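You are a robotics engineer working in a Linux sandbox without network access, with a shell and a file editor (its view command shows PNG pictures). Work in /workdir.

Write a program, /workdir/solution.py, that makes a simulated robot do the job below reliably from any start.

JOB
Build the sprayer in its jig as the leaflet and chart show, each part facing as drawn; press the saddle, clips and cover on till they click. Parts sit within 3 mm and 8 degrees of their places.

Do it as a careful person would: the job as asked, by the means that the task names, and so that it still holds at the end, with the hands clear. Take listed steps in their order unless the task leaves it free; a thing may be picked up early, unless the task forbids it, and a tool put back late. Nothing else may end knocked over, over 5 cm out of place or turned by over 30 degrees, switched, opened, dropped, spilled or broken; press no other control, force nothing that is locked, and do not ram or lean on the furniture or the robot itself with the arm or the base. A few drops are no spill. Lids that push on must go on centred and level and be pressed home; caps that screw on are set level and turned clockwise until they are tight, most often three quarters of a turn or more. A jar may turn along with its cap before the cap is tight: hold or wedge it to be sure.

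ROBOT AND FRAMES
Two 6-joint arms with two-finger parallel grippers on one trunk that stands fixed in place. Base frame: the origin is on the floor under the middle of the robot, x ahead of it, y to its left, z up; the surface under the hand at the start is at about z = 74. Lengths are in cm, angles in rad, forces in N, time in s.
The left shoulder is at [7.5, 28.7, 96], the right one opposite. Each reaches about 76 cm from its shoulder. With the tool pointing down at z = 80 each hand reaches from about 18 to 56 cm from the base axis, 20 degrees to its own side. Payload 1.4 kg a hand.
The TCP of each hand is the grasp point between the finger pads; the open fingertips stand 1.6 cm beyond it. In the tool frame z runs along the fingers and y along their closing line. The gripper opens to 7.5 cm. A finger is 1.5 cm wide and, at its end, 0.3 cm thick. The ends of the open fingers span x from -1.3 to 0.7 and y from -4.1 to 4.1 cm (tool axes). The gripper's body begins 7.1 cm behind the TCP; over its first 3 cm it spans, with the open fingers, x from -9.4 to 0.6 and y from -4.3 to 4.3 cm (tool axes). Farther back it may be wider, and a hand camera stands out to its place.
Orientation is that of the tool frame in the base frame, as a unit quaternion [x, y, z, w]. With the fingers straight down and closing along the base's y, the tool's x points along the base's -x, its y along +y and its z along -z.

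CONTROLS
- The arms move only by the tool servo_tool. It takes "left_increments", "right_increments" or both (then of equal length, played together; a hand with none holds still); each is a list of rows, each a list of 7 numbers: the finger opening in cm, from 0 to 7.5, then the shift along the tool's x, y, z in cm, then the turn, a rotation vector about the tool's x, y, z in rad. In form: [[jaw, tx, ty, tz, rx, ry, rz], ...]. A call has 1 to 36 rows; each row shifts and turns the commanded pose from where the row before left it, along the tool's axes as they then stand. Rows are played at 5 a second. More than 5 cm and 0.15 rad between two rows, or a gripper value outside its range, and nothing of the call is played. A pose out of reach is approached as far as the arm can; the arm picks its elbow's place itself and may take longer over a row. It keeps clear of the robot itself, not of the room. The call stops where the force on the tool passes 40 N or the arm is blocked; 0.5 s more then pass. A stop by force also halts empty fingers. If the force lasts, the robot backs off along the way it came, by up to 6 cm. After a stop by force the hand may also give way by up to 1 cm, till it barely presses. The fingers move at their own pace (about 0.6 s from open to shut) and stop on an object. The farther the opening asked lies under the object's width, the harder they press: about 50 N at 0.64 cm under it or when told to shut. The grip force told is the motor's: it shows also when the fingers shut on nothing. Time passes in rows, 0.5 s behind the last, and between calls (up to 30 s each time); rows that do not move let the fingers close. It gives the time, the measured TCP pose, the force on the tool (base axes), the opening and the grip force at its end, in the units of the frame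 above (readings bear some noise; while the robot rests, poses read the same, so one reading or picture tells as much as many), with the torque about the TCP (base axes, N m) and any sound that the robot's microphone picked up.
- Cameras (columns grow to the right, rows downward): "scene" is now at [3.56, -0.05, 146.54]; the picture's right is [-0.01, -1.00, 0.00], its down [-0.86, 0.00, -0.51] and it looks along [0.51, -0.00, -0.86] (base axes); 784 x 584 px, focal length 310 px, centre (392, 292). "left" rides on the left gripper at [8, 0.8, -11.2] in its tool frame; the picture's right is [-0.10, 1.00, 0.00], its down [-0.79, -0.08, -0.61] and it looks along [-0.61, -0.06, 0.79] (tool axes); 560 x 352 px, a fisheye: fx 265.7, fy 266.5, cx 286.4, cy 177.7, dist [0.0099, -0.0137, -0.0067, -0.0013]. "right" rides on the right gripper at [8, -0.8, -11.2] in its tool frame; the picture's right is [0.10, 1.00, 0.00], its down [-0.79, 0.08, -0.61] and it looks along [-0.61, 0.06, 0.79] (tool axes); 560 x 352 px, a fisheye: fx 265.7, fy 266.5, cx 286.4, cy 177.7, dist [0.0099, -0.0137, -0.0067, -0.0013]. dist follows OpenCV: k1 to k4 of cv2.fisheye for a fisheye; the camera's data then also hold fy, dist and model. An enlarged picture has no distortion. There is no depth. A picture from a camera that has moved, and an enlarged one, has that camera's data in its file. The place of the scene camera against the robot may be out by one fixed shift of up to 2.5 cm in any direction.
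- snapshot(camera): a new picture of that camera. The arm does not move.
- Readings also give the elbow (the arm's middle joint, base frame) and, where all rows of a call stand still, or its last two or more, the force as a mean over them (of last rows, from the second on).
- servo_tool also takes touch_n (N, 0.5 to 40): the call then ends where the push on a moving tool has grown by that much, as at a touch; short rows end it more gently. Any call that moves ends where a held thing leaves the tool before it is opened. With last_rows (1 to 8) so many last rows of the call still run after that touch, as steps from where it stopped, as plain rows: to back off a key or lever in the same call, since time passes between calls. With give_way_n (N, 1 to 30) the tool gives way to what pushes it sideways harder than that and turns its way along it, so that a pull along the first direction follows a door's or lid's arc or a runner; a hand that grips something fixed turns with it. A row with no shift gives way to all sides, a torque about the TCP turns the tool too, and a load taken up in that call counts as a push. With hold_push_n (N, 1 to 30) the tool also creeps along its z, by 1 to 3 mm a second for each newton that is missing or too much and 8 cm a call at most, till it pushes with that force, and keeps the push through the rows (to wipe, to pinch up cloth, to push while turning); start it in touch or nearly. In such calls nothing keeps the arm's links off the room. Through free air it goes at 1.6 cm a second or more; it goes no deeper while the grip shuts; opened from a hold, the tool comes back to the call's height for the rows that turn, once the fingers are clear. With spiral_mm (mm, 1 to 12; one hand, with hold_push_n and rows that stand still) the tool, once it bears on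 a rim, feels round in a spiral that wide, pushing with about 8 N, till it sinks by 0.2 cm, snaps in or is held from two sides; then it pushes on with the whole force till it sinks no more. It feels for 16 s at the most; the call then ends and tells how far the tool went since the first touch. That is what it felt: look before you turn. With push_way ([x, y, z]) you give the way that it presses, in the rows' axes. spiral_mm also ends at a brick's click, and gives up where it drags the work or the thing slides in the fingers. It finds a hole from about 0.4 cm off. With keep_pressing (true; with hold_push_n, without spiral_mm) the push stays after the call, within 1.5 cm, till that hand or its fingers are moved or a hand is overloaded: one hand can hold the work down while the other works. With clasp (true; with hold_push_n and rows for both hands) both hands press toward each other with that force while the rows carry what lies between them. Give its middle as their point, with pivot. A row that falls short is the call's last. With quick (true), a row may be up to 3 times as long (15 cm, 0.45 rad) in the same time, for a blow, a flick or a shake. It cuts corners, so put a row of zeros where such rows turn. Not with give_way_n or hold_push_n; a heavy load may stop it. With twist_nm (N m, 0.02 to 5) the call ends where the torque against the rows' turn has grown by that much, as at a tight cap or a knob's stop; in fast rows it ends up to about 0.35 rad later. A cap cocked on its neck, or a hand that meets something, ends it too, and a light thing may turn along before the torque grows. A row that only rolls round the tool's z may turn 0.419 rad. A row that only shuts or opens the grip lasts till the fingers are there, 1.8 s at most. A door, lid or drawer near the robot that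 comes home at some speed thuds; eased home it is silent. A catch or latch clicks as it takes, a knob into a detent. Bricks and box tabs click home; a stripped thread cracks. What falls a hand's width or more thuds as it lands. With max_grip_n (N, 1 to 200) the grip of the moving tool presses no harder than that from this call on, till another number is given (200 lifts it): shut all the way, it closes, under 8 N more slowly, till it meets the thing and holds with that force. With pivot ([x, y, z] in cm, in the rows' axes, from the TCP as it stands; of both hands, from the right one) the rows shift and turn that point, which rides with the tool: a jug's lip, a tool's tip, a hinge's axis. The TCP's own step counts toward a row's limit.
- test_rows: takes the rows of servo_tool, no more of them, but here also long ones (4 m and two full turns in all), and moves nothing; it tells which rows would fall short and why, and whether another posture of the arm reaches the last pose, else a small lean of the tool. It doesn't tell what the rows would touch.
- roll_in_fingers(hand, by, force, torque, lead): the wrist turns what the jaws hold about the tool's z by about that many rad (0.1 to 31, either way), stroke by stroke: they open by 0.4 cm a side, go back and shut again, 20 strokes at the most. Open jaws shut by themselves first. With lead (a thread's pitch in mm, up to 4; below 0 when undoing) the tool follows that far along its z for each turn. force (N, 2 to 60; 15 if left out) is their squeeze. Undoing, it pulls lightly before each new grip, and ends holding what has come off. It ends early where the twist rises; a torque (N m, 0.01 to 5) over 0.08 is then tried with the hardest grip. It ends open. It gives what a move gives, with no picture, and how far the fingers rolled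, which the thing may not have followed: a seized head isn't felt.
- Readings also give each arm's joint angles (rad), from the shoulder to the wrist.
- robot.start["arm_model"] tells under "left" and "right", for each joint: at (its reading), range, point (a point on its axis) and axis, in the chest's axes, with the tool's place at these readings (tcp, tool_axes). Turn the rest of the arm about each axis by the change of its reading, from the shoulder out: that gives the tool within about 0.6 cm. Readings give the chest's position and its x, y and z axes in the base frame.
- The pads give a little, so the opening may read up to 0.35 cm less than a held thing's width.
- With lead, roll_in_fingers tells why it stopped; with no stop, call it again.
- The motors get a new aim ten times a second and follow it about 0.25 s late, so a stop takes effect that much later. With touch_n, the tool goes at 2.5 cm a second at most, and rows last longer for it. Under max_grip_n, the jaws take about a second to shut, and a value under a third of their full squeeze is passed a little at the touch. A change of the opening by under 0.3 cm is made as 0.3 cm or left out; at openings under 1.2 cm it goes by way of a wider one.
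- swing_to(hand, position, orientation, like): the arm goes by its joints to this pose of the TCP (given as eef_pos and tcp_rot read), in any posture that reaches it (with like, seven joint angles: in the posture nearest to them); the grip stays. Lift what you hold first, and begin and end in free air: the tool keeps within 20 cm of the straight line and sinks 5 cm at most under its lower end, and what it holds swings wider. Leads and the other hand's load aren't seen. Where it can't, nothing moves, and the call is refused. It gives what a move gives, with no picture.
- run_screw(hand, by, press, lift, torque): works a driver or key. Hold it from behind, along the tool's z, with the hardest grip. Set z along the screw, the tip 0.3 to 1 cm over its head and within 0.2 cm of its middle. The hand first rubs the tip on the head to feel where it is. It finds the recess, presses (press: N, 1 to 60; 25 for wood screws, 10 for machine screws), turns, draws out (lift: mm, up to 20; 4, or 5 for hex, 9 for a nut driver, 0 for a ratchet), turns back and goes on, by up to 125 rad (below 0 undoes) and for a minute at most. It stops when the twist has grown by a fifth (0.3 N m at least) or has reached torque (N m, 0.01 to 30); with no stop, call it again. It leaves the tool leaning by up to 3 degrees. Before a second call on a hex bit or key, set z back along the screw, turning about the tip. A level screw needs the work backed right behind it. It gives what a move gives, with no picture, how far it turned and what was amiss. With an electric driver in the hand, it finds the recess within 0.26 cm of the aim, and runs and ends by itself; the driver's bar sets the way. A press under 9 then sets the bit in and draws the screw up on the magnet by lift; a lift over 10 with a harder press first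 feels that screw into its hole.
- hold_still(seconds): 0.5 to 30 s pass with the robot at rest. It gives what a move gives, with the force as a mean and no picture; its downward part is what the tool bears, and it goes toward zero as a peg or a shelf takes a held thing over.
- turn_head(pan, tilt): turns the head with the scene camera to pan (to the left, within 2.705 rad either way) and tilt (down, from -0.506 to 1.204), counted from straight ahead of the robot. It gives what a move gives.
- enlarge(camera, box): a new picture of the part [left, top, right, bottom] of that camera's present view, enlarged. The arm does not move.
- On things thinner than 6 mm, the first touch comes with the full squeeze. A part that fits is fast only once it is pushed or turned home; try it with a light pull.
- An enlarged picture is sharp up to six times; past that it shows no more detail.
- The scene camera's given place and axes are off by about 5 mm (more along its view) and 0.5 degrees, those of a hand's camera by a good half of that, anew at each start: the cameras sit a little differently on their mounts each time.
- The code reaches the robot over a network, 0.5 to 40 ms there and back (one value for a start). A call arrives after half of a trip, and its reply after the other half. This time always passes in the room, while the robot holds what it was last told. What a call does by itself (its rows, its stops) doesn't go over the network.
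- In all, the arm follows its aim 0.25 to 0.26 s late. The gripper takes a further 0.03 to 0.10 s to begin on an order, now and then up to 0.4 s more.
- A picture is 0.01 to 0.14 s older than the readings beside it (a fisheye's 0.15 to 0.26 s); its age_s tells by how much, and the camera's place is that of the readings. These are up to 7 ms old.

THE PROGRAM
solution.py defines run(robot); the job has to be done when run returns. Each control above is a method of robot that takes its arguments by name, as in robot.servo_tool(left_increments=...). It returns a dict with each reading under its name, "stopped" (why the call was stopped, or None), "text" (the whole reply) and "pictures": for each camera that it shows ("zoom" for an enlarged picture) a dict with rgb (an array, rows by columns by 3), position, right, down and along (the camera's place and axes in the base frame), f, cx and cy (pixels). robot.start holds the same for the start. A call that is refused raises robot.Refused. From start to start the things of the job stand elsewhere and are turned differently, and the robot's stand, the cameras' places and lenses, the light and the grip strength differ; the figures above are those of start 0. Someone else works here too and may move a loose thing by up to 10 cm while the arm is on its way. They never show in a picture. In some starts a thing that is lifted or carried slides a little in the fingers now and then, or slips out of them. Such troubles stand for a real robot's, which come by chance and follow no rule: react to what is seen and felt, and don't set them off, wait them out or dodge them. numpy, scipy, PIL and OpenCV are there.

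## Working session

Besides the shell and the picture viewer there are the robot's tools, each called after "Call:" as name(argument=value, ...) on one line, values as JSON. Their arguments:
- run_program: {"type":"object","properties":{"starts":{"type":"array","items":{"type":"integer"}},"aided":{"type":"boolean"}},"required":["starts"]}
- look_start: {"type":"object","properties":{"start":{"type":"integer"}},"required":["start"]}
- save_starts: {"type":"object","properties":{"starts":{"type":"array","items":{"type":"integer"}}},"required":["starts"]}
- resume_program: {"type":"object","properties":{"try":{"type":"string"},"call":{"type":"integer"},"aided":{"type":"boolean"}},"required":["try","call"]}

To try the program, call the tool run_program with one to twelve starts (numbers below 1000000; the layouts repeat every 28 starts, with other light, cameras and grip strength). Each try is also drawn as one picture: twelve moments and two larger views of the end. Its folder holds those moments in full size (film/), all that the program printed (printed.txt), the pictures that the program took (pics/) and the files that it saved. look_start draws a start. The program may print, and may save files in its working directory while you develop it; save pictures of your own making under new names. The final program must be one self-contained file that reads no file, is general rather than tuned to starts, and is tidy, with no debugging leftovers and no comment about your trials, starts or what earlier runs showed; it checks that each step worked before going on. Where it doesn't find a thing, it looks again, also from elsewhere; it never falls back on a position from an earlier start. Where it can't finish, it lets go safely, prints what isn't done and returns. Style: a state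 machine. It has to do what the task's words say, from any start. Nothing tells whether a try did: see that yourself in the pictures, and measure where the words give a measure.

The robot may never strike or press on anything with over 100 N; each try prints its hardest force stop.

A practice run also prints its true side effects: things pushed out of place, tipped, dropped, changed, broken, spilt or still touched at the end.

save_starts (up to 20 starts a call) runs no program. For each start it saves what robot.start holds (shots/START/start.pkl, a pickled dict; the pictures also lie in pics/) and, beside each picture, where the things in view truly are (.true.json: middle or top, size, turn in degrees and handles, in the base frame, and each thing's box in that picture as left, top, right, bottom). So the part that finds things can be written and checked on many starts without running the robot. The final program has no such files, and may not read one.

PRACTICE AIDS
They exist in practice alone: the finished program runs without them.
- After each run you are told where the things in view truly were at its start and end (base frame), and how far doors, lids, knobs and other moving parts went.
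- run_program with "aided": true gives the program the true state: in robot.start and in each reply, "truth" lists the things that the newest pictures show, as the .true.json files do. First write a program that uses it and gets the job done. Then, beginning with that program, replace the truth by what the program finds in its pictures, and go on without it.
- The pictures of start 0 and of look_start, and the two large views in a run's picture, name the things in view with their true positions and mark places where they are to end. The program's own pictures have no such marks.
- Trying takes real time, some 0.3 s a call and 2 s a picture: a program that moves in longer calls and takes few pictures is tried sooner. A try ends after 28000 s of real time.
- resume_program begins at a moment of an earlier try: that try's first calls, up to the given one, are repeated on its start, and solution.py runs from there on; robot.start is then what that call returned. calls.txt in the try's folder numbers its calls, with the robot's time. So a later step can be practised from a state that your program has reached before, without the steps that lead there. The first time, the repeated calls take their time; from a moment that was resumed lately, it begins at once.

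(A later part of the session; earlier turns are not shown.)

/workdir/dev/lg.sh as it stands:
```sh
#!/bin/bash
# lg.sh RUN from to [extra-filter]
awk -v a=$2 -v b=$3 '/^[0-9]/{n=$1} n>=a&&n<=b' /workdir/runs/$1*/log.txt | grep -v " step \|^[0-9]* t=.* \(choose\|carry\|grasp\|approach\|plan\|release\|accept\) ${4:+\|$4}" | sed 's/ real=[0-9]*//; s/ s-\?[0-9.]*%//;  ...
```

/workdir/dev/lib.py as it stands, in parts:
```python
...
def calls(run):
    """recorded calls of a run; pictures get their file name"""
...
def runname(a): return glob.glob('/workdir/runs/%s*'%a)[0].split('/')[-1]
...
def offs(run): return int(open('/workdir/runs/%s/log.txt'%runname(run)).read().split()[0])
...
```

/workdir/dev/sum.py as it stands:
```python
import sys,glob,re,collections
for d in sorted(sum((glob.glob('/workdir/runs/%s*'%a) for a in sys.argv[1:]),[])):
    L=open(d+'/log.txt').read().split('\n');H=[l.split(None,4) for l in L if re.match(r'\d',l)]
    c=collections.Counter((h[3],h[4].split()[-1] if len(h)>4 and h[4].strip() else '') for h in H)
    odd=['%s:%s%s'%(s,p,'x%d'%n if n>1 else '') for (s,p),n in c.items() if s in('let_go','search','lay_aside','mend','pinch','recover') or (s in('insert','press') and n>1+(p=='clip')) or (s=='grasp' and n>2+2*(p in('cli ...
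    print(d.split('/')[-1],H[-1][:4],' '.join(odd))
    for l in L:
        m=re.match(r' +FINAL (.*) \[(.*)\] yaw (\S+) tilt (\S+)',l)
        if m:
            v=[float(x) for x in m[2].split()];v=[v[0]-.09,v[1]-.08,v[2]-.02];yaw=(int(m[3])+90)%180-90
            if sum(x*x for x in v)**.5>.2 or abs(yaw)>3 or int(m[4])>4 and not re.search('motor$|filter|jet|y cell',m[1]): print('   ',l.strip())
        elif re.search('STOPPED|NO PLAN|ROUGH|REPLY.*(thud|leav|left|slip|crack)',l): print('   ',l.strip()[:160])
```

Call:
run_program(starts=[0,15,17,18,19,32,34,40,42], aided=true)

```text
start 0: the program ran to its end; ended at 1433 s after 1011 calls; force stops 0; side effects: none; picture: runs/029_start0/film.png
truly, at the start (base frame, cm): lower shell middle [58.9, 27.9, 75.8], turned -93.0 degrees; pump motor middle [39.7, 12.3, 75.3], turned 53.0 degrees; water pump middle [33.3, 13.5, 75.7], turned -171.0 degrees; inline filter middle [36.4, 18.2, 75.7], turned -15.0 degrees; inlet valve middle [34.3, 42.0, 75.6], turned -11.0 degrees; lamp board middle [35.7, 30.0, 76.4], turned -90.0 degrees; brass jet middle [35.4, 5.6, 74.8], turned -95.0 degrees; battery cell middle [34.0, 0.0, 74.9], turned -122.0 degrees; control board middle [38.4, -33.2, 76.1], turned -84.0 degrees; charging board middle [41.6, -39.1, 76.1], turned -84.0 degrees; trigger switch middle [57.8, -20.0, 75.1], turned -51.0 degrees; motor saddle middle [42.4, 43.7, 74.6], turned -127.0 degrees; cell clip middle [35.8, -19.1, 74.6], turned 64.0 degrees; cell clip middle [33.2, -10.8, 74.6], turned 110.0 degrees; vented cover middle [56.7, -34.3, 75.3], turned -92.0 degrees; kitting board middle [38.3, 27.5, 75.0], turned -90.0 degrees
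truly, at the end (base frame, cm): lower shell middle [50.8, -3.0, 77.3], turned -91.0 degrees; pump motor middle [56.9, 3.3, 78.0], turned -90.0 degrees; water pump middle [56.9, -1.2, 78.1], turned -91.0 degrees; inline filter middle [56.8, -5.3, 78.0], turned -89.0 degrees; inlet valve middle [56.0, -9.0, 78.2], turned -91.0 degrees; lamp board middle [56.8, -11.0, 78.0], turned -91.0 degrees; brass jet middle [56.9, -12.8, 77.9], turned -78.0 degrees; battery cell middle [47.6, 4.5, 78.2], turned -90.0 degrees; control board middle [47.9, -2.1, 78.0], turned -91.0 degrees; charging board middle [42.6, 1.8, 78.0], turned -91.0 degrees; motor saddle middle [56.9, 3.6, 78.6], turned 89.0 degrees; cell clip middle [46.1, 4.5, 78.5], turned 89.0 degrees; cell clip middle [49.1, 4.5, 78.5], turned 90.0 degrees; vented cover middle [50.9, -3.1, 79.4], turned -90.0 degrees; kitting board middle [38.8, -37.8, 75.0], turned -84.0 degrees; kitting board middle [38.3, 27.5, 75.0], turned -90.0 degrees
The sprayer is built.
calls 1011 sim 1433.0 real 2110

start 15: the program ran to its end; ended at 1506 s after 1053 calls; force stops 0; side effects: none; picture: runs/029_start15/film.png
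truly, at the start (base frame, cm): lower shell middle [69.7, 24.9, 75.8], turned -93.0 degrees; pump motor middle [41.0, 39.4, 75.3], turned -107.0 degrees; water pump middle [43.8, -3.4, 75.3], turned 163.0 degrees; inline filter middle [42.6, 25.4, 75.4], turned 166.0 degrees; inlet valve middle [65.3, 2.3, 76.0], turned -89.0 degrees; lamp board middle [46.3, 31.5, 76.4], turned -88.0 degrees; brass jet middle [42.7, 1.2, 74.8], turned 23.0 degrees; battery cell middle [49.0, -19.2, 74.9], turned 82.0 degrees; control board middle [48.3, -28.8, 76.1], turned -90.0 degrees; charging board middle [50.9, -35.0, 76.1], turned -90.0 degrees; trigger switch middle [42.3, -18.3, 75.1], turned -163.0 degrees; motor saddle middle [57.2, -8.5, 75.6], turned -13.0 degrees; cell clip middle [57.4, -55.4, 74.6], turned -147.0 degrees; cell clip middle [39.5, -39.7, 74.6], turned -81.0 degrees; vented cover middle [68.9, -31.5, 75.3], turned -173.0 degrees; kitting board middle [49.0, 29.1, 75.0], turned -88.0 degrees
truly, at the end (base frame, cm): lower shell middle [60.8, -3.0, 77.3], turned -90.0 degrees; pump motor middle [66.7, 3.3, 78.0], turned -91.0 degrees; water pump middle [66.7, -1.2, 78.1], turned -90.0 degrees; inline filter middle [66.7, -5.4, 78.0], turned 90.0 degrees; inlet valve middle [65.9, -9.0, 78.2], turned -90.0 degrees; lamp board middle [66.7, -11.0, 78.0], turned -90.0 degrees; brass jet middle [66.6, -12.8, 77.9], turned -90.0 degrees; battery cell middle [57.5, 4.6, 78.2], turned -90.0 degrees; control board middle [57.7, -2.0, 78.0], turned -90.0 degrees; charging board middle [52.6, 1.7, 78.0], turned -90.0 degrees; trigger switch middle [62.9, 1.0, 78.3], turned -91.0 degrees; cell clip middle [56.0, 4.5, 78.5], turned 90.0 degrees; cell clip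 middle [59.0, 4.5, 78.5], turned 91.0 degrees; vented cover middle [60.8, -3.0, 79.3], turned -90.0 degrees; kitting board middle [48.3, -33.5, 75.0], turned -90.0 degrees; kitting board middle [49.0, 29.1, 75.0], turned -88.0 degrees
Not surely in place: motor saddle
calls 1053 sim 1505.9 real 2161

start 17: the program ran to its end; ended at 921 s after 506 calls; force stops 0; side effects: none; picture: runs/029_start17/film.png
truly, at the start (base frame, cm): lower shell middle [51.4, 27.0, 75.8], turned -90.0 degrees; pump motor middle [28.7, 40.5, 76.1], turned 115.0 degrees; water pump middle [43.0, 1.7, 76.3], turned 168.0 degrees; inline filter middle [37.0, 25.3, 75.7], turned -148.0 degrees; inlet valve middle [27.9, 9.3, 75.0], turned 140.0 degrees; lamp board middle [30.1, 33.6, 76.4], turned -99.0 degrees; brass jet middle [48.0, 11.3, 74.8], turned -57.0 degrees; battery cell middle [29.8, -8.3, 74.9], turned 175.0 degrees; control board middle [33.3, -28.8, 76.1], turned -90.0 degrees; charging board middle [35.9, -35.0, 76.1], turned -90.0 degrees; trigger switch middle [36.7, -45.6, 75.9], turned -102.0 degrees; motor saddle middle [47.7, -7.4, 75.6], turned 62.0 degrees; cell clip middle [31.9, -48.9, 74.6], turned 169.0 degrees; cell clip middle [27.5, -16.0, 74.6], turned 74.0 degrees; vented cover middle [52.4, -30.5, 75.3], turned -94.0 degrees; kitting board middle [33.3, -33.5, 75.0], turned -90.0 degrees
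truly, at the end (base frame, cm): lower shell middle [45.8, -3.0, 77.3], turned -90.0 degrees; pump motor middle [51.8, 3.4, 78.0], turned -90.0 degrees; water pump middle [51.7, -1.2, 78.1], turned -92.0 degrees; inline filter middle [51.8, -5.3, 78.0], turned -91.0 degrees; inlet valve middle [50.9, -9.0, 78.2], turned -90.0 degrees; lamp board middle [30.1, 33.6, 76.4], turned -99.0 degrees; brass jet middle [29.5, 1.0, 74.8], turned -60.0 degrees; battery cell middle [29.8, -8.3, 74.9], turned 175.0 degrees; control board middle [33.3, -28.8, 76.1], turned -90.0 degrees; charging board middle [35.9, -35.0, 76.1], turned -90.0 degrees; trigger switch middle [36.7, -45.6, 75.9], turned -102.0 degrees; motor saddle middle [39.2, 14.3, 74.6], turned 62.0 degrees; cell clip middle [31.9, -48.9, 74.6], turned 169.0 degrees; cell clip middle [27.5, -16.0, 74.6], turned 74.0 degrees; vented cover middle [52.4, -30.5, 75.3], turned -94.0 degrees; kitting board middle [33.3, -33.5, 75.0], turned -90.0 degrees
Not done: brass jet, lamp board, trigger switch, battery cell, charging board, control board, far cell clip, near cell clip, motor saddle, vented cover
calls 506 sim 920.9 real 1231

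start 18: the program ran to its end; ended at 1623 s after 1190 calls; force stops 0; side effects: none; picture: runs/029_start18/film.png
truly, at the start (base frame, cm): lower shell middle [67.1, 38.9, 75.8], turned -99.0 degrees; pump motor middle [48.2, 29.8, 76.1], turned -67.0 degrees; water pump middle [58.8, 10.4, 76.3], turned -56.0 degrees; inline filter middle [37.5, 2.5, 74.9], turned 63.0 degrees; inlet valve middle [46.2, 58.0, 75.0], turned -39.0 degrees; lamp board middle [40.7, 40.0, 76.4], turned -90.0 degrees; brass jet middle [35.6, 33.9, 74.8], turned 127.0 degrees; battery cell middle [59.1, 2.9, 75.9], turned -59.0 degrees; control board middle [43.3, -18.8, 76.1], turned -90.0 degrees; charging board middle [45.9, -25.0, 76.1], turned -90.0 degrees; trigger switch middle [50.5, -7.1, 75.7], turned -100.0 degrees; motor saddle middle [62.9, 16.8, 75.6], turned 40.0 degrees; cell clip middle [34.9, -27.3, 74.6], turned -157.0 degrees; cell clip middle [35.8, -3.0, 74.6], turned 114.0 degrees; vented cover middle [67.0, -20.6, 75.3], turned -88.0 degrees; kitting board middle [43.3, 37.5, 75.0], turned -90.0 degrees
truly, at the end (base frame, cm): lower shell middle [56.0, 7.0, 77.3], turned -90.0 degrees; pump motor middle [62.0, 13.3, 78.0], turned -91.0 degrees; water pump middle [62.0, 8.8, 78.1], turned -90.0 degrees; inline filter middle [62.0, 4.6, 78.0], turned 89.0 degrees; inlet valve middle [61.2, 1.0, 78.2], turned -90.0 degrees; lamp board middle [61.9, -1.0, 78.0], turned -90.0 degrees; brass jet middle [61.9, -2.8, 77.9], turned -90.0 degrees; control board middle [53.0, 7.9, 78.0], turned -90.0 degrees; charging board middle [47.8, 11.7, 78.0], turned -90.0 degrees; trigger switch middle [58.1, 11.0, 78.3], turned -90.0 degrees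; motor saddle middle [62.0, 13.6, 78.6], turned -89.0 degrees; cell clip middle [54.2, 14.5, 78.5], turned 90.0 degrees; cell clip middle [51.2, 14.5, 78.5], turned -91.0 degrees; vented cover middle [56.0, 6.9, 79.4], turned -89.0 degrees; kitting board middle [43.3, 37.5, 75.0], turned -90.0 degrees
The sprayer is built.
calls 1190 sim 1623.1 real 2408

start 19: the program ran to its end; ended at 1580 s after 1151 calls; force stops 0; side effects: none; picture: runs/029_start19/film.png
truly, at the start (base frame, cm): lower shell middle [56.1, 41.6, 75.8], turned -105.0 degrees; pump motor middle [40.2, 49.8, 76.1], turned -94.0 degrees; water pump middle [45.6, 12.1, 76.3], turned 31.0 degrees; inline filter middle [67.2, 22.0, 74.9], turned 57.0 degrees; inlet valve middle [31.6, 21.0, 75.0], turned 18.0 degrees; lamp board middle [34.5, 40.3, 76.4], turned -91.0 degrees; brass jet middle [38.4, 36.4, 75.6], turned -90.0 degrees; battery cell middle [33.6, 12.7, 74.9], turned -115.0 degrees; control board middle [36.7, -21.3, 76.1], turned -82.0 degrees; charging board middle [40.1, -27.0, 76.1], turned -82.0 degrees; trigger switch middle [57.6, -3.7, 76.1], turned 173.0 degrees; motor saddle middle [40.7, 24.5, 75.2], turned -88.0 degrees; cell clip middle [51.2, 7.1, 75.6], turned -126.0 degrees; cell clip middle [34.1, -2.9, 74.6], turned 137.0 degrees; vented cover middle [59.0, -23.0, 75.3], turned -89.0 degrees; kitting board middle [37.3, -25.9, 75.0], turned -82.0 degrees
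truly, at the end (base frame, cm): lower shell middle [50.8, 7.1, 77.3], turned -90.0 degrees; pump motor middle [56.8, 13.5, 78.0], turned -90.0 degrees; water pump middle [56.7, 8.9, 78.1], turned -90.0 degrees; inline filter middle [56.8, 4.8, 78.0], turned 90.0 degrees; inlet valve middle [56.0, 1.1, 78.2], turned -90.0 degrees; lamp board middle [56.8, -0.9, 78.0], turned -90.0 degrees; brass jet middle [56.8, -2.7, 77.9], turned -90.0 degrees; battery cell middle [47.5, 14.6, 78.2], turned -89.0 degrees; control board middle [47.7, 8.0, 78.0], turned -90.0 degrees; charging board middle [42.6, 11.8, 78.0], turned -90.0 degrees; motor saddle middle [56.8, 13.8, 78.6], turned 90.0 degrees; cell clip middle [49.0, 14.6, 78.5], turned 90.0 degrees; vented cover middle [50.8, 7.1, 79.3], turned -90.0 degrees; kitting board middle [37.1, 37.8, 75.0], turned -91.0 degrees; kitting board middle [37.3, -25.9, 75.0], turned -82.0 degrees
The sprayer is built.
calls 1151 sim 1579.8 real 2356

start 32: the program ran to its end; ended at 1567 s after 1114 calls; force stops 0; side effects: none; picture: runs/029_start32/film.png
truly, at the start (base frame, cm): lower shell middle [63.4, 36.1, 75.8], turned -98.0 degrees; pump motor middle [44.8, 49.5, 76.1], turned -85.0 degrees; water pump middle [35.0, 43.2, 75.3], turned -90.0 degrees; inline filter middle [52.5, -1.4, 75.9], turned -26.0 degrees; inlet valve middle [48.4, 56.1, 75.0], turned -163.0 degrees; lamp board middle [40.7, 40.0, 76.4], turned -90.0 degrees; brass jet middle [42.6, 57.1, 74.8], turned 17.0 degrees; battery cell middle [53.9, 10.9, 75.9], turned -89.0 degrees; control board middle [41.7, -19.7, 76.1], turned -83.0 degrees; charging board middle [45.1, -25.5, 76.1], turned -83.0 degrees; trigger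 switch middle [34.9, -26.5, 74.3], turned -110.0 degrees; motor saddle middle [49.0, 36.2, 75.0], turned -52.0 degrees; cell clip middle [39.2, -43.0, 74.6], turned 71.0 degrees; cell clip middle [44.3, -3.3, 75.2], turned -44.0 degrees; vented cover middle [63.2, -25.4, 75.3], turned -83.0 degrees; kitting board middle [43.3, 37.5, 75.0], turned -90.0 degrees
truly, at the end (base frame, cm): lower shell middle [55.9, 7.0, 77.3], turned -90.0 degrees; pump motor middle [62.0, 13.3, 78.0], turned -90.0 degrees; water pump middle [61.9, 8.8, 78.1], turned -90.0 degrees; inline filter middle [61.9, 4.6, 78.0], turned -90.0 degrees; inlet valve middle [61.1, 1.0, 78.2], turned -91.0 degrees; lamp board middle [61.8, -1.0, 78.0], turned -91.0 degrees; brass jet middle [61.8, -2.8, 77.9], turned -90.0 degrees; battery cell middle [52.7, 14.5, 78.2], turned -90.0 degrees; control board middle [52.9, 7.9, 78.0], turned -91.0 degrees; charging board middle [47.7, 11.7, 78.0], turned -90.0 degrees; trigger switch middle [58.1, 11.0, 78.3], turned 90.0 degrees; motor saddle middle [62.0, 13.6, 78.6], turned -89.0 degrees; cell clip middle [54.2, 14.5, 78.5], turned 90.0 degrees; cell clip middle [51.2, 14.5, 78.5], turned 90.0 degrees; vented cover middle [55.9, 7.0, 79.3], turned -90.0 degrees; kitting board middle [43.3, 37.5, 75.0], turned -90.0 degrees
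The sprayer is built.
calls 1114 sim 1566.9 real 2266

start 34: the program ran to its end; ended at 1420 s after 985 calls; force stops 0; side effects: none; picture: runs/029_start34/film.png
truly, at the start (base frame, cm): lower shell middle [53.2, 29.9, 75.8], turned -90.0 degrees; pump motor middle [31.7, 17.8, 76.1], turned 140.0 degrees; water pump middle [32.6, 7.9, 75.8], turned 124.0 degrees; inline filter middle [46.7, -2.4, 75.9], turned 52.0 degrees; inlet valve middle [39.8, 47.6, 75.0], turned 0.0 degrees; lamp board middle [31.8, 30.9, 76.4], turned -91.0 degrees; brass jet middle [62.3, 10.7, 74.8], turned -2.0 degrees; battery cell middle [30.9, -10.3, 74.9], turned -68.0 degrees; control board middle [33.3, -28.8, 76.1], turned -90.0 degrees; charging board middle [35.9, -35.0, 76.1], turned -90.0 degrees; trigger switch middle [54.6, -49.8, 75.1], turned 50.0 degrees; motor saddle middle [25.4, 4.9, 74.6], turned -172.0 degrees; cell clip middle [26.5, -34.4, 75.1], turned 30.0 degrees; cell clip middle [29.7, -16.3, 74.6], turned 7.0 degrees; vented cover middle [50.0, -33.7, 75.3], turned -88.0 degrees; kitting board middle [33.3, -33.5, 75.0], turned -90.0 degrees
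truly, at the end (base frame, cm): lower shell middle [45.8, -3.1, 77.3], turned -91.0 degrees; pump motor middle [51.8, 3.2, 78.0], turned -91.0 degrees; water pump middle [51.8, -1.4, 78.1], turned -91.0 degrees; inline filter middle [51.7, -5.5, 78.0], turned 89.0 degrees; inlet valve middle [50.9, -9.2, 78.2], turned -91.0 degrees; lamp board middle [51.6, -11.1, 78.0], turned -91.0 degrees; brass jet middle [51.6, -12.9, 77.9], turned -90.0 degrees; battery cell middle [42.6, 4.4, 78.2], turned -91.0 degrees; control board middle [42.8, -2.1, 78.0], turned -91.0 degrees; charging board middle [37.6, 1.8, 78.0], turned -91.0 degrees; motor saddle middle [51.9, 3.5, 78.6], turned 90.0 degrees; cell clip middle [41.1, 4.5, 78.5], turned 89.0 degrees; cell clip middle [44.1, 4.5, 78.5], turned 90.0 degrees; vented cover middle [45.8, -3.1, 79.3], turned -91.0 degrees; kitting board middle [33.2, -33.5, 75.0], turned -90.0 degrees; kitting board middle [34.4, 28.3, 75.0], turned -91.0 degrees
The sprayer is built.
calls 985 sim 1419.9 real 2100

start 40: the program ran to its end; ended at 1019 s after 674 calls; force stops 1, the hardest at 40 N; side effects: none; picture: runs/029_start40/film.png
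truly, at the start (base frame, cm): lower shell middle [63.3, 32.0, 75.8], turned -91.0 degrees; pump motor middle [45.7, 53.0, 75.8], turned -115.0 degrees; water pump middle [38.5, 4.8, 75.3], turned -97.0 degrees; inline filter middle [40.6, 15.5, 74.9], turned 132.0 degrees; inlet valve middle [45.1, 21.1, 75.0], turned -68.0 degrees; lamp board middle [41.5, 41.8, 76.4], turned -92.0 degrees; brass jet middle [66.3, 51.5, 74.8], turned 66.0 degrees; battery cell middle [52.6, 1.4, 75.9], turned -23.0 degrees; control board middle [44.4, -19.2, 76.1], turned -93.0 degrees; charging board middle [46.6, -25.5, 76.1], turned -93.0 degrees; trigger switch middle [37.9, -15.5, 75.5], turned -3.0 degrees; motor saddle middle [63.6, 17.0, 75.6], turned 40.0 degrees; cell clip middle [49.8, -33.4, 75.0], turned -92.0 degrees; cell clip middle [39.4, -44.4, 74.6], turned 144.0 degrees; vented cover middle [62.2, -25.3, 75.3], turned -91.0 degrees; kitting board middle [44.0, 39.3, 75.0], turned -92.0 degrees
truly, at the end (base frame, cm): lower shell middle [55.7, 7.0, 77.3], turned -91.0 degrees; pump motor middle [61.8, 13.3, 78.0], turned -91.0 degrees; water pump middle [61.7, 8.7, 78.1], turned -91.0 degrees; inline filter middle [61.6, 4.6, 78.0], turned 88.0 degrees; inlet valve middle [60.9, 0.9, 78.2], turned -91.0 degrees; lamp board middle [41.5, 41.8, 76.4], turned -92.0 degrees; brass jet middle [61.6, -2.8, 78.0], turned -83.0 degrees; battery cell middle [38.8, -5.2, 74.9], turned -1.0 degrees; control board middle [44.4, -19.2, 76.1], turned -93.0 degrees; charging board middle [46.6, -25.5, 76.1], turned -93.0 degrees; trigger switch middle [37.9, -15.5, 75.5], turned -3.0 degrees; motor saddle middle [38.7, 22.6, 74.6], turned -92.0 degrees; cell clip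 middle [49.8, -33.4, 75.0], turned -92.0 degrees; cell clip middle [39.4, -44.4, 74.6], turned 144.0 degrees; vented cover middle [62.2, -25.3, 75.3], turned -91.0 degrees; kitting board middle [44.0, 39.3, 75.0], turned -92.0 degrees
Not done: brass jet, lamp board, trigger switch, battery cell, charging board, control board, far cell clip, near cell clip, motor saddle, vented cover
calls 674 sim 1018.5 real 1361

start 42: the program ran to its end; ended at 1359 s after 964 calls; force stops 0; side effects: none; picture: runs/029_start42/film.png
truly, at the start (base frame, cm): lower shell middle [57.2, 40.9, 75.8], turned -89.0 degrees; pump motor middle [37.6, 26.0, 75.3], turned -165.0 degrees; water pump middle [49.9, 18.7, 76.3], turned 36.0 degrees; inline filter middle [35.0, 7.6, 74.9], turned 47.0 degrees; inlet valve middle [28.0, 39.9, 75.0], turned -32.0 degrees; lamp board middle [35.7, 45.0, 76.4], turned -90.0 degrees; brass jet middle [31.0, 34.3, 74.8], turned 140.0 degrees; battery cell middle [31.9, -33.7, 75.3], turned 151.0 degrees; control board middle [38.3, -13.8, 76.1], turned -90.0 degrees; charging board middle [40.9, -20.0, 76.1], turned -90.0 degrees; trigger switch middle [61.1, -5.0, 75.1], turned -160.0 degrees; motor saddle middle [31.5, 25.4, 74.6], turned 120.0 degrees; cell clip middle [34.9, 0.3, 74.6], turned -130.0 degrees; cell clip middle [34.5, -6.8, 75.4], turned 147.0 degrees; vented cover middle [59.0, -22.0, 75.3], turned -71.0 degrees; kitting board middle [38.3, 42.5, 75.0], turned -90.0 degrees
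truly, at the end (base frame, cm): lower shell middle [50.9, 12.1, 77.3], turned -90.0 degrees; pump motor middle [56.9, 18.5, 78.0], turned -90.0 degrees; water pump middle [56.9, 13.9, 78.1], turned -91.0 degrees; inline filter middle [56.9, 9.8, 78.0], turned 91.0 degrees; inlet valve middle [56.1, 6.1, 78.2], turned -90.0 degrees; lamp board middle [56.9, 4.1, 78.0], turned -90.0 degrees; brass jet middle [56.9, 2.3, 77.9], turned -89.0 degrees; battery cell middle [47.7, 19.6, 78.2], turned -90.0 degrees; control board middle [47.9, 13.0, 78.0], turned -90.0 degrees; charging board middle [42.7, 16.8, 78.0], turned -90.0 degrees; motor saddle middle [56.9, 18.8, 78.6], turned -91.0 degrees; cell clip middle [49.2, 19.6, 78.5], turned 90.0 degrees; cell clip middle [46.2, 19.6, 78.5], turned 90.0 degrees; vented cover middle [50.9, 12.1, 79.3], turned -90.0 degrees; kitting board middle [38.3, 42.5, 75.0], turned -90.0 degrees
The sprayer is built.
calls 964 sim 1359.0 real 1969
```

```bash
cd /workdir; python3 dev/sum.py 029 | cut -c1-420
```

```text
029_start0 ['1010', 't=1428', 'real=2107', 'finish'] recover:motor search:motor search:jet insert:boardx4 insert:clipx3 mend:clipx2 insert:saddlex2 lay_aside:saddle
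    REPLY 229.40 stopped in row 6 (left hand): the held thing left the tool; the commanded pose is now the measured one [] ['stopped in row 6 (left hand): the held 
    STOPPED Stopped('stopped in row 6 (left hand): the held thing left the tool; the commanded pose is now the measured one') gap 0.00 [-0.10 -0.60 0.60]
    REPLY 1290.40 stopped in row 10 (left hand): the arm was blocked (hand on something outside); the commanded pose is now the measured one ['heard'] ['heard: snap
029_start15 ['1052', 't=1500', 'real=2157', 'finish'] insert:boardx4 grasp:clipx6 insert:clipx4 mend:clipx2 grasp:saddlex3 press:saddlex3 mend:cover
    REPLY 1044.40 stopped in row 10 (left hand): the arm was blocked (hand on something outside); the commanded pose is now the measured one ['heard'] ['heard: snap
    REPLY 1161.10 stopped in row 9 (left hand): the arm was blocked (hand on something outside); the commanded pose is now the measured one ['heard'] ['heard: snap'
    REPLY 1320.80 stopped in row 11 (left hand): the arm was blocked (hand on something outside); the commanded pose is now the measured one [] ['stopped in row 11 
    REPLY 1353.60 stopped in row 11 (left hand): the arm was blocked (hand on something outside); the commanded pose is now the measured one [] ['stopped in row 11 
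    REPLY 1390.00 stopped in row 12 (left hand): the arm was blocked (hand on something outside); the commanded pose is now the measured one [] ['stopped in row 12 
029_start17 ['505', 't=918', 'real=1228', 'finish'] search:jetx6
029_start18 ['1189', 't=1617', 'real=2404', 'finish'] grasp:saddlex3 search:saddle insert:boardx3 insert:switchx2 lay_aside:switch grasp:clipx5 insert:clipx4 mend:clip lay_aside:clip
    REPLY 1464.00 stopped in row 10 (left hand): the arm was blocked (hand on something outside); the commanded pose is now the measured one ['heard'] ['heard: snap
    REPLY 1585.20 stopped in row 9 (left hand): the arm was blocked (hand on something outside); the commanded pose is now the measured one [] ['stopped in row 9 (l
    REPLY 1605.50 stopped in row 10 (left hand): the arm was blocked (hand on something outside); the commanded pose is now the measured one ['heard'] ['heard: snap
029_start19 ['1150', 't=1574', 'real=2352', 'finish'] grasp:clipx8 insert:boardx3 search:clip insert:clipx6 mend:clipx3 press:clipx4 lay_aside:clipx2 mend:saddle press:saddlex2
    FINAL brass jet [-0.070 -0.035 -0.064] yaw 0 tilt 45
029_start32 ['1113', 't=1561', 'real=2262', 'finish'] grasp:boardx5 insert:boardx5 mend:board grasp:switchx4 grasp:clipx8 recover:clip search:clip insert:clipx3 mend:clip grasp:saddlex3 mend:cover
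    FINAL lamp board [-0.10 0.22 0.03] yaw 0 tilt 0
    REPLY 996.10 stopped in row 9 (right hand): the held thing left the tool; the commanded pose is now the measured one [] ['stopped in row 9 (right hand): the hel
    STOPPED Stopped('stopped in row 9 (right hand): the held thing left the tool; the commanded pose is now the measured one') gap 0.00 [0.20 0.00 -0.10]
    REPLY 1455.80 stopped in row 10 (left hand): the arm was blocked (hand on something outside); the commanded pose is now the measured one ['heard'] ['heard: snap
029_start34 ['984', 't=1414', 'real=2096', 'finish'] search:saddle search:jet insert:boardx4 grasp:clipx5
    L w3.0 c1.7 [24.44 5.02 76.24] t21 az112 r0 sl10.1 -> [28.02 9.03 76.23] t21 az-158 r0 sl16.2 table ROUGH
    FINAL brass jet [0.20 0.07 -0.06] yaw 6 tilt 24
    R w2.0 c1.8 [25.99 -34.37 76.75] t21 az-150 r0 sl22.5 -> [29.99 -7.98 76.53] t21 az-75 r0 sl13.5 table ROUGH
029_start40 ['673', 't=1013', 'real=1358', 'finish'] grasp:jetx8 mend:jetx13 let_go:jetx6 recover:jetx4 pinch:jetx2 search:jet press:jetx3
    R w2.4 c5.1 [58.65 -2.17 79.93] t33 az15 r0 sl2.8 -> [36.67 3.77 76.93] t33 az15 r0 sl15.6 table ROUGH
    L w2.4 c5.9 [58.51 -1.87 79.82] t42 az0 r0 sl2.9 -> [36.66 3.34 76.85] t42 az30 r0 sl15.6 table ROUGH
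    REPLY 599.40 stopped in row 1 (left hand): the held thing left the tool; the commanded pose is now the measured one [] ['stopped in row 1 (left hand): the held 
    STOPPED Stopped('stopped in row 1 (left hand): the held thing left the tool; the commanded pose is now the measured one') gap 0.00 [-0.10 1.20 0.80]
    R w2.4 c4.9 [58.69 -2.25 80.09] t33 az15 r0 sl2.8 -> [36.67 3.76 77.08] t33 az15 r0 sl15.6 table ROUGH
    STOPPED Stopped('stopped in row 3 (right hand): the force on the tool passed its limit at 40 N (the readings are from after the stop); the commanded pose is now
    R w2.4 c6.7 [58.71 -2.27 80.10] t33 az15 r0 sl2.8 -> [36.67 3.75 77.08] t33 az15 r0 sl15.6 table ROUGH
    R w2.3 c4.5 [58.78 -2.47 79.94] t33 az22 r0 sl3.0 -> [36.72 3.56 76.93] t33 az22 r0 sl16.4 table ROUGH
    STOPPED Stopped(None) gap 3.09 [5.20 4.00 -2.70]
    STOPPED Stopped(None) gap 6.00 [-4.30 -3.70 -2.10]
    R w2.4 c6.4 [58.67 -2.09 80.12] t33 az7 r0 sl2.3 -> [36.71 3.60 77.08] t33 az22 r0 sl16.4 table ROUGH
    R w2.3 c6.5 [58.78 -2.57 80.11] t33 az30 r0 sl3.1 -> [36.79 3.40 77.08] t33 az30 r0 sl16.9 table ROUGH
    L w2.4 c6.7 [58.50 -2.10 79.85] t45 az7 r0 sl2.6 -> [36.72 3.17 76.81] t45 az37 r0 sl13.4 table ROUGH
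029_start42 ['963', 't=1354', 'real=1965', 'finish'] insert:boardx3 insert:clipx3 mend:clip insert:saddlex2 lay_aside:saddle
    FINAL brass jet [-0.10 0.07 -0.06] yaw 0 tilt 23
```

```bash
cd /workdir; cat > dev/jt.py <<'E'
from lib import *
import sys
name=sys.argv[1]
for run in sys.argv[2:]:
    L=calls(runname(run));last=None;out=[]
    for n,c in enumerate(L):
        for x in c[2].get('truth') or []:
            if name in x['name']:
                k=(tuple(x['centre']),round(x['yaw']),x['tilt'])
                if k!=last and k[0][2]<78.15+(name!='jet')*.8 and k[0][2]>77: out.append('%d:%s y%d t%d'%(n,list(k[0]),k[1],k[2]))
                last=k
    print(run,' | '.join(out[-9:]))
E
cd dev; python3 jt.py jet 029_start0 029_start15 029_start18 029_start19 029_start32 029_start34 029_start42 027_start7 027_start13; grep -h -n "t=.* plan \(brass\|lamp\|trigger\|vented\)" ../runs/029_start0/log.txt
```

```text
029_start0 772:[56.8, -12.8, 77.9] y-90 t23 | 780:[56.7, -12.8, 77.9] y-90 t23 | 781:[56.7, -12.9, 77.9] y-91 t23 | 816:[56.6, -12.9, 77.9] y-91 t23 | 965:[56.7, -12.9, 77.9] y-91 t23 | 983:[56.5, -12.9, 77.9] y-91 t20 | 984:[56.8, -12.8, 77.9] y-79 t21 | 990:[56.8, -12.8, 77.9] y-78 t21 | 1003:[56.9, -12.8, 77.9] y-78 t21
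029_start15 980:[66.8, -12.8, 77.9] y-90 t45 | 981:[66.8, -12.8, 77.9] y-90 t46 | 983:[66.8, -12.8, 77.9] y-90 t45 | 987:[67.0, -12.6, 77.9] y-89 t45 | 1010:[66.9, -12.6, 77.9] y-89 t46 | 1026:[66.9, -12.6, 77.9] y-90 t46 | 1027:[66.8, -12.6, 77.9] y-90 t46 | 1028:[66.6, -12.8, 77.9] y-90 t45 | 1044:[66.6, -12.8, 77.9] y-90 t46
029_start18 910:[61.9, -2.8, 77.9] y-90 t90 | 920:[61.8, -2.7, 77.9] y-92 t90 | 927:[61.8, -2.7, 77.9] y-91 t90 | 986:[61.8, -2.8, 77.9] y-91 t90 | 1141:[61.8, -2.8, 77.9] y-91 t91 | 1142:[61.8, -2.8, 77.9] y-90 t90 | 1146:[61.9, -2.8, 77.9] y-90 t90 | 1148:[61.8, -2.7, 77.9] y-90 t90 | 1170:[61.9, -2.8, 77.9] y-90 t90
029_start19 841:[56.8, -2.8, 77.9] y-92 t51 | 891:[56.9, -2.8, 77.9] y-92 t45 | 936:[56.9, -2.8, 77.9] y-91 t45 | 994:[56.9, -2.8, 77.9] y-91 t46 | 1021:[56.9, -2.8, 77.9] y-91 t45 | 1121:[56.8, -2.8, 77.9] y-91 t46 | 1124:[56.8, -2.8, 77.9] y-91 t45 | 1125:[56.8, -2.7, 77.9] y-90 t45 | 1145:[56.8, -2.7, 77.9] y-90 t46
029_start32 460:[61.7, -2.7, 77.9] y-90 t68 | 551:[61.7, -2.7, 77.9] y-89 t68 | 552:[61.7, -2.7, 77.9] y-90 t68 | 634:[61.7, -2.8, 77.9] y-90 t68 | 673:[61.8, -2.8, 77.9] y-90 t68 | 907:[61.9, -2.8, 77.9] y-90 t67 | 908:[61.9, -2.8, 77.9] y-90 t68 | 1084:[61.7, -2.8, 77.9] y-90 t68 | 1085:[61.8, -2.8, 77.9] y-90 t68
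029_start34 629:[51.8, -12.9, 77.9] y-88 t23 | 632:[51.7, -12.9, 77.9] y-89 t23 | 665:[51.6, -12.9, 77.9] y-90 t23 | 716:[51.8, -12.9, 77.9] y-91 t23 | 720:[51.7, -12.9, 77.9] y-91 t23 | 722:[51.8, -12.9, 77.9] y-91 t23 | 956:[51.5, -12.9, 77.9] y-89 t23 | 959:[51.6, -12.9, 77.9] y-89 t23 | 979:[51.6, -12.9, 77.9] y-90 t23
029_start42 873:[56.7, 2.3, 77.9] y-90 t23 | 922:[56.7, 2.3, 77.9] y-91 t22 | 923:[56.7, 2.3, 77.9] y-90 t23 | 925:[56.6, 2.2, 77.9] y-90 t23 | 926:[56.6, 2.2, 77.9] y-91 t23 | 928:[56.9, 2.3, 77.9] y-88 t22 | 932:[56.9, 2.3, 77.9] y-88 t23 | 957:[56.9, 2.3, 77.9] y-89 t24 | 959:[56.9, 2.3, 77.9] y-89 t23
027_start7 755:[56.8, -2.7, 77.9] y-90 t23 | 784:[56.8, -2.8, 77.9] y-90 t23 | 798:[56.8, -2.8, 77.9] y-90 t24 | 845:[56.8, -2.8, 77.9] y-90 t23 | 1014:[56.6, -2.9, 77.9] y-89 t23 | 1019:[56.6, -2.9, 77.9] y-90 t23 | 1086:[56.5, -2.8, 77.9] y-97 t19 | 1091:[56.5, -2.9, 77.9] y-97 t19 | 1112:[56.5, -2.9, 77.9] y-97 t20
027_start13 769:[56.8, -7.7, 77.9] y-97 t13 | 860:[56.8, -7.7, 77.9] y-98 t13 | 878:[56.8, -7.7, 78.0] y-98 t13 | 880:[56.8, -7.7, 77.9] y-98 t13 | 932:[56.7, -7.9, 77.9] y-98 t12 | 933:[56.7, -7.9, 78.0] y-98 t12 | 960:[56.7, -7.9, 78.0] y-98 t13 | 1022:[56.5, -7.8, 78.0] y-100 t13 | 1025:[56.6, -7.8, 77.9] y-99 t14
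201:270 t=415 real=640 plan brass jet
209:284 t=428 real=669 plan brass jet
242:316 t=476 real=729 plan lamp board
270:344 t=514 real=785 plan lamp board
312:395 t=575 real=876 plan trigger switch
753:926 t=1303 real=1895 plan vented cover
```

```bash
cd /workdir; sed -n '/^def shell_solid/,/^def cover_solid/p' src/e_models.py | cut -c1-200; grep -n "SEATS" -A6 src/e_models.py | cut -c1-200 | head -12
```

```text
def shell_solid():
    deep, floor = -2.3, -1.64
    pieces = [rod(1.42, 0, 2.13, 2.89, 'grey', (-6.02, 0.05), bevel=0.1),
              prism(circle(0.3, (-6.02, 0.05), 8), 0, 1.6, 2.13, 'grey', sharp=False)]
    for way in (-1, 1):
        end = [(3.25, 0), (8.75, 0), (8.5, -1.2), (7.2, -2.2), (4.8, -2.2), (3.5, -1.2)]
        pieces += [box(sorted(BARREL + way * np.array([2.75, 3.05])), (-11.1, 11.1), (-0.5, 0), 'grey'),
                   box(sorted(BARREL + way * np.array([3.05, 3.25])), (-0.24, 9.38), (-0.5, 0), 'grey'),
                   prism(end, 1, *sorted((way * 10.7, way * 11.1)), 'grey')]
    for a in np.arange(8) * np.pi / 8:
        section = [(BARREL + r * math.cos(t), -0.45 - (r - 1.0) * math.sin(t))
                   for r, t in ((2.75, a), (3.05, a), (3.05, a + np.pi / 8), (2.75, a + np.pi / 8))]
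        pieces.append(prism(section, 1, -11.1, 11.1, 'grey', sharp=False))
    for outer, inner, low in ((handle_outline(), handle_outline(-0.31), floor),
                              (window_outline(0.31), window_outline(), -1.95)):
        pieces += loft([(outer, low), (outer, 0), (inner, 0), (inner, low)], 'grey')
    pieces += loft([(handle_outline(-0.2), -1.95), (handle_outline(), floor), (window_outline(0.1), floor),
                    (window_outline(0.1), -1.95)], 'grey', sharp=False)
    for outside, inside, way in ((0.19, 0.5, 1), (9.31, 9.0, -1)):
        pieces += [box((1.4, 2.9), sorted((outside, inside)), (floor, 0), 'grey'),
                   prism([(2.9, inside), (1.9, inside), (2.9, inside + way)], 2, floor, 0, 'grey', sharp=False)]
    for posts, top in ((BARREL_POSTS, 1.165), (HANDLE_POSTS, 1.05)):
        pieces += [rod(0.265, 2, -1.5, top, 'grey', at, sides=12) for at in posts]
    pieces += cradle(0, SEATS['pump motor'], (1.387, 2.136), -1.31, (8.307, 5.104), deep)
    pieces += cradle(0, SEATS['water pump'], (1.336, 1.784), -1.16, (3.252, 1.851), deep)
    pieces += cradle(0, SEATS['inline filter'], (0.935, 1.63), -0.855, (-1.196, -3.39), deep)
    pieces += cradle(0, SEATS['inlet valve'], (0.937, 1.136), -0.76, (-5.243, -6.746), deep)
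    pieces += cradle(0, SEATS['brass jet'], (0.835, 0.836), -0.753, (-9.149,), deep)
    pieces += cradle(1, SEATS['lamp board'], (1.738, 0.113), -1.55, (4.546, 7.454), deep)
    pieces += cradle(1, SEATS['battery cell'], (3.294, 0.938), -0.653, (-0.368, -6.184), floor, top=0.26)
    pieces += cradle(0, SEATS['trigger switch'], (0.354, 1.435), -0.75, (5.0, 3.0), floor)
    pieces += cradle(1, SEATS['control board'], (3.548, 0.113), -1.3, (0.187, -6.231), floor)
    pieces += cradle(0, SEATS['charging board'], (0.113, 2.04), -1.3, (6.41, 3.0), floor)
    for name in ('far cell clip', 'near cell clip'):
        pieces += ledges(0, SEATS[name], (0.956, 1.416), -0.25, floor, 0.15)
    return Solid(pieces + ledges(1, SEATS['motor saddle'], (1.416, 1.877), -0.36, deep, 0.05))


def cover_solid():
69:SEATS = {'water pump': (BARREL, 2.053, 0.14), 'pump motor': (BARREL, 6.706, 0.04),
70-         'inlet valve': (BARREL, -5.994, 0.29), 'inline filter': (BARREL, -2.294, 0.045),
71-         'brass jet': (BARREL, -9.551, 0.047), 'lamp board': (BARREL, -7.947, 0.05),
72-         'trigger switch': (2.143, 4.003, 0.27), 'battery cell': (-3.276, 7.509, 0.25),
73-         'charging board': (-8.09, 4.702, 0.0), 'control board': (-3.022, 0.768, 0.0),
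74-         'far cell clip': (-1.77, 7.509, 0.6), 'near cell clip': (-4.778, 7.509, 0.6),
75-         'motor saddle': (BARREL, 6.706, 0.64), 'vented cover': (0, 0, 0)}
--
101:    pieces += cradle(0, SEATS['pump motor'], (1.387, 2.136), -1.31, (8.307, 5.104), deep)
102:    pieces += cradle(0, SEATS['water pump'], (1.336, 1.784), -1.16, (3.252, 1.851), deep)
103:    pieces += cradle(0, SEATS['inline filter'], (0.935, 1.63), -0.855, (-1.196, -3.39), deep)
104:    pieces += cradle(0, SEATS['inlet valve'], (0.937, 1.136), -0.76, (-5.243, -6.746), deep)
```

```bash
cd /workdir; dev/lg.sh 029_start0 926 1011 | cut -c1-150 | grep -v " base \| held "; cat dev/tr.py | head -20; python3 dev/tr.py 029_start0 978 991 "lower shell" jet cover 2>&1 | cut -c1-230
```

```text
 FINAL motor saddle [-.016 .068 .043] yaw 180 tilt 0
 R w1.5 c2.2 [54.22 -34.56 76.11] t15 az-3 r0 sl6.9 -> [48.95 -2.93 80.05] t15 az-2 r0 sl3.8 seat
 929 sight .75 [.01 .21 -.05] [-.2 -.1 .0] 
 931 sight .65 [-.02 .09 .0] [.2 .0 .1] 
 reach [-.047 -.047 -.050] [-.2 .0 1.0] open 1.80
 gap 1.45 1.51 F [-4.3 .9 .9]
942 t=1330 align vented cover
 align [.28 .05 -.82] [.42 -.2 .15]
 align [-.02 -.01 .12] [.09 -.06 -.15]
947 t=1334 insert vented cover
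 push [.04 .01 .93] [-5.0 -3.6 3.0]
 push [.06 .03 .94] [1.3 .4 5.7]
 inserted rise .0 [-.01 .01 1.12]
 push [.03 .01 1.16] [2.4 .5 2.4]
 push [.01 0 1.12] [-1.4 -.9 5.2]
 inserted rise .0 [.22 -.01 1.14]
 push [-.04 .01 1.18] [-.8 -1.2 3.4]
 push [-.03 -.01 1.14] [-2.1 -1.3 3.5]
 inserted rise .0 [-.27 .14 1.11]
 push [-.08 -.05 .3] [-.2 .0 3.2]
 push [-.08 -.06 .27] [1.5 1.7 4.2]
 inserted rise .0 [-.05 .05 .19]
 released 2.35 [.041 -.045 .041]
 TRUTH vented cover [.2 -.03 .21] yaw 1 tilt 0
993 t=1394 check vented cover
 996 placed0 .73 [-.09 -.12 .15] [.2 -.6 .3] n859
 CHECK vented cover .18 .71
996 t=1400 press vented cover
 press right [52.36 -3.05 81.76] t20 az45 r0 sl2.9
 touch [-.060 .009 .003] [1.8 .0 2.0]
 push [-.12 -.01 1.6] [5.2 2.2 4.7] 0
 REPLY 1415.4 None ['heard'] ['heard: snap']
 push [-.56 -.33 .56] [-.3 -.1 26.2] 1
 TRUTH vented cover [.2 -.03 .11] yaw 1 tilt 0
1007 t=1422 check vented cover
 1010 placed0 .7 [.061 -.078 -.008] [.4 .0 -.0] n810
 CHECK vented cover .07 .44
 FINAL vented cover [.2 -.03 .11] yaw 1 tilt 0
1010 t=1428 finish vented cover
import sys
from lib import *
run=runname(sys.argv[1]);L=calls(run)
off=int(open('/workdir/runs/%s/log.txt'%run).read().split()[0]);a,b=int(sys.argv[2]),int(sys.argv[3])
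last={}
for n,(name,k,r,tag) in enumerate(L):
    n+=off
    if not a<=n<=b: continue
    s=''
    for x in r.get('truth') or []:
        if any(w in x['name'] for w in sys.argv[4:]):
            d='%s %s y%.0f t%d'%(x['name'].split()[-2][:5],x['centre'],x['yaw'],x['tilt'])
            s+=' | '+d
    h=[h for h in('left','right') if h+'_increments' in k]
    if h: s=' %s rows%d p%s F%s gap%.2f'%(h[0][0],len(k[h[0]+'_increments']),r[h[0]+'_eef_pos'],r[h[0]+'_contact_force'],r[h[0]+'_finger_gap'])+s
    if h or '-a' in sys.argv: print(n,name[:5],s)
978 servo  r rows2 p[49.7, -1.32, 81.68] F[2.4, 0.4, 0.4] gap1.45 | lower [50.9, -3.1, 77.3] y-91 t0 | brass [56.7, -12.9, 77.9] y-91 t23 | vente [50.9, -2.8, 80.7] y-90 t0
979 servo  r rows2 p[49.64, -1.54, 81.48] F[0.8, 0.7, 0.4] gap1.45 | lower [50.9, -3.1, 77.3] y-91 t0 | brass [56.7, -12.9, 77.9] y-91 t23 | vente [50.8, -3.0, 80.5] y-90 t0
980 servo  r rows2 p[49.86, -1.33, 81.59] F[4.4, 5.0, -0.8] gap1.45 | lower [50.9, -3.1, 77.3] y-91 t0 | brass [56.7, -12.9, 77.9] y-91 t23 | vente [51.0, -2.8, 80.6] y-90 t0
981 servo  r rows2 p[49.6, -1.44, 81.46] F[1.2, 0.6, -0.4] gap1.45 | lower [50.9, -3.1, 77.3] y-91 t0 | brass [56.7, -12.9, 77.9] y-91 t23 | vente [50.8, -3.0, 80.5] y-90 t1
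982 servo  r rows5 p[49.4, -1.45, 80.77] F[0.7, 0.5, 0.3] gap1.45 | lower [50.9, -3.1, 77.3] y-90 t0 | brass [56.7, -12.9, 77.9] y-91 t23 | vente [50.7, -3.1, 79.8] y-90 t1
983 servo  r rows2 p[49.55, -1.33, 80.71] F[-2.5, -2.3, -0.3] gap1.45 | lower [50.8, -3.1, 77.3] y-91 t0 | brass [56.5, -12.9, 77.9] y-91 t20 | vente [50.9, -3.0, 79.8] y-90 t0
984 servo  r rows5 p[49.51, -1.37, 80.4] F[-0.4, -1.3, 1.4] gap1.45 | lower [50.8, -3.0, 77.3] y-91 t0 | brass [56.8, -12.8, 77.9] y-79 t21 | vente [50.8, -3.0, 79.5] y-90 t0
985 servo  r rows5 p[49.61, -1.47, 80.41] F[-1.9, -1.5, 0.9] gap1.45 | lower [50.8, -3.0, 77.3] y-91 t0 | brass [56.8, -12.8, 77.9] y-79 t21 | vente [50.8, -3.0, 79.5] y-90 t0
986 servo  r rows5 p[49.62, -1.47, 80.4] F[-1.0, -0.5, 1.9] gap1.45 | lower [50.8, -3.0, 77.3] y-91 t0 | brass [56.8, -12.8, 77.9] y-79 t21 | vente [50.8, -3.0, 79.5] y-90 t0
987 servo  r rows3 p[49.61, -1.5, 80.33] F[-0.2, 0.0, 3.2] gap1.45 | lower [50.8, -3.0, 77.3] y-91 t0 | brass [56.8, -12.8, 77.9] y-79 t21 | vente [50.8, -3.0, 79.5] y-90 t0
988 servo  r rows3 p[49.62, -1.51, 80.29] F[1.5, 1.7, 4.2] gap1.45 | lower [50.8, -3.0, 77.3] y-91 t0 | brass [56.8, -12.8, 77.9] y-79 t21 | vente [50.8, -3.0, 79.5] y-90 t0
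990 servo  r rows4 p[49.65, -1.55, 80.36] F[-5.3, -3.3, 2.0] gap1.45 | lower [50.8, -3.0, 77.3] y-91 t0 | brass [56.8, -12.8, 77.9] y-78 t21 | vente [50.9, -3.0, 79.5] y-90 t0
991 servo  r rows3 p[49.63, -1.51, 80.34] F[1.0, 1.3, 1.0] gap2.35 | lower [50.8, -3.0, 77.3] y-91 t0 | brass [56.8, -12.8, 77.9] y-78 t21 | vente [50.9, -3.1, 79.5] y-90 t0
```

```bash
cd /workdir/dev; cat > m_jet.py <<'E'
from lib import *
import sys
for d in sorted(_ for a in sys.argv[1:] for _ in glob.glob('/workdir/runs/%s*'%a)):
    run=d.split('/')[-1];L=calls(run);o=offs(run)
    st=[(int(l.split()[0]),' '.join(l.split()[3:])) for l in open(d+'/log.txt') if l[0].isdigit()]
    done=[n for n,s in st if s.startswith('accept brass')]
    if not done: continue
    last=None;out=[];sl=None
    for n,c in enumerate(L):
        n+=o
        tr={x['name']:x for x in c[2].get('truth') or []}
        if 'brass jet' in tr and 'lower shell' in tr and n>=done[0]-2:
            y=tr['brass jet']['yaw']-tr['lower shell']['yaw']
            if last is None: out.append('y%d'%y);last=y
            if abs(y-last)>=2.5: out.append('%d %s y%d'%(n,[s for k,s in st if k<n][-1],y));last=y
    print(run,' | '.join(out))
E
python3 m_jet.py 025 026 027 029
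```

```text
025_start10 y0
025_start2 y-1
025_start3 y1 | 1173 insert vented cover y-2
025_start4 y-1
025_start9 y-1
027_start11 y1 | 1063 insert vented cover y5 | 1194 press vented cover y2
027_start13 y-6 | 1022 insert vented cover y-9
027_start4 y0
027_start5 y-1 | 784 insert motor saddle y2
027_start6 y0
027_start7 y0 | 1086 insert vented cover y-6
027_start8 y0 | 465 release lamp board y3 | 672 insert far cell clip y0
029_start0 y0 | 984 insert vented cover y12
029_start15 y0
029_start18 y3 | 815 insert near cell clip y0
029_start19 y0 | 816 insert near cell clip y-3 | 994 insert near cell clip y0
029_start32 y2
029_start34 y6 | 587 insert charging board y2
029_start42 y0
```

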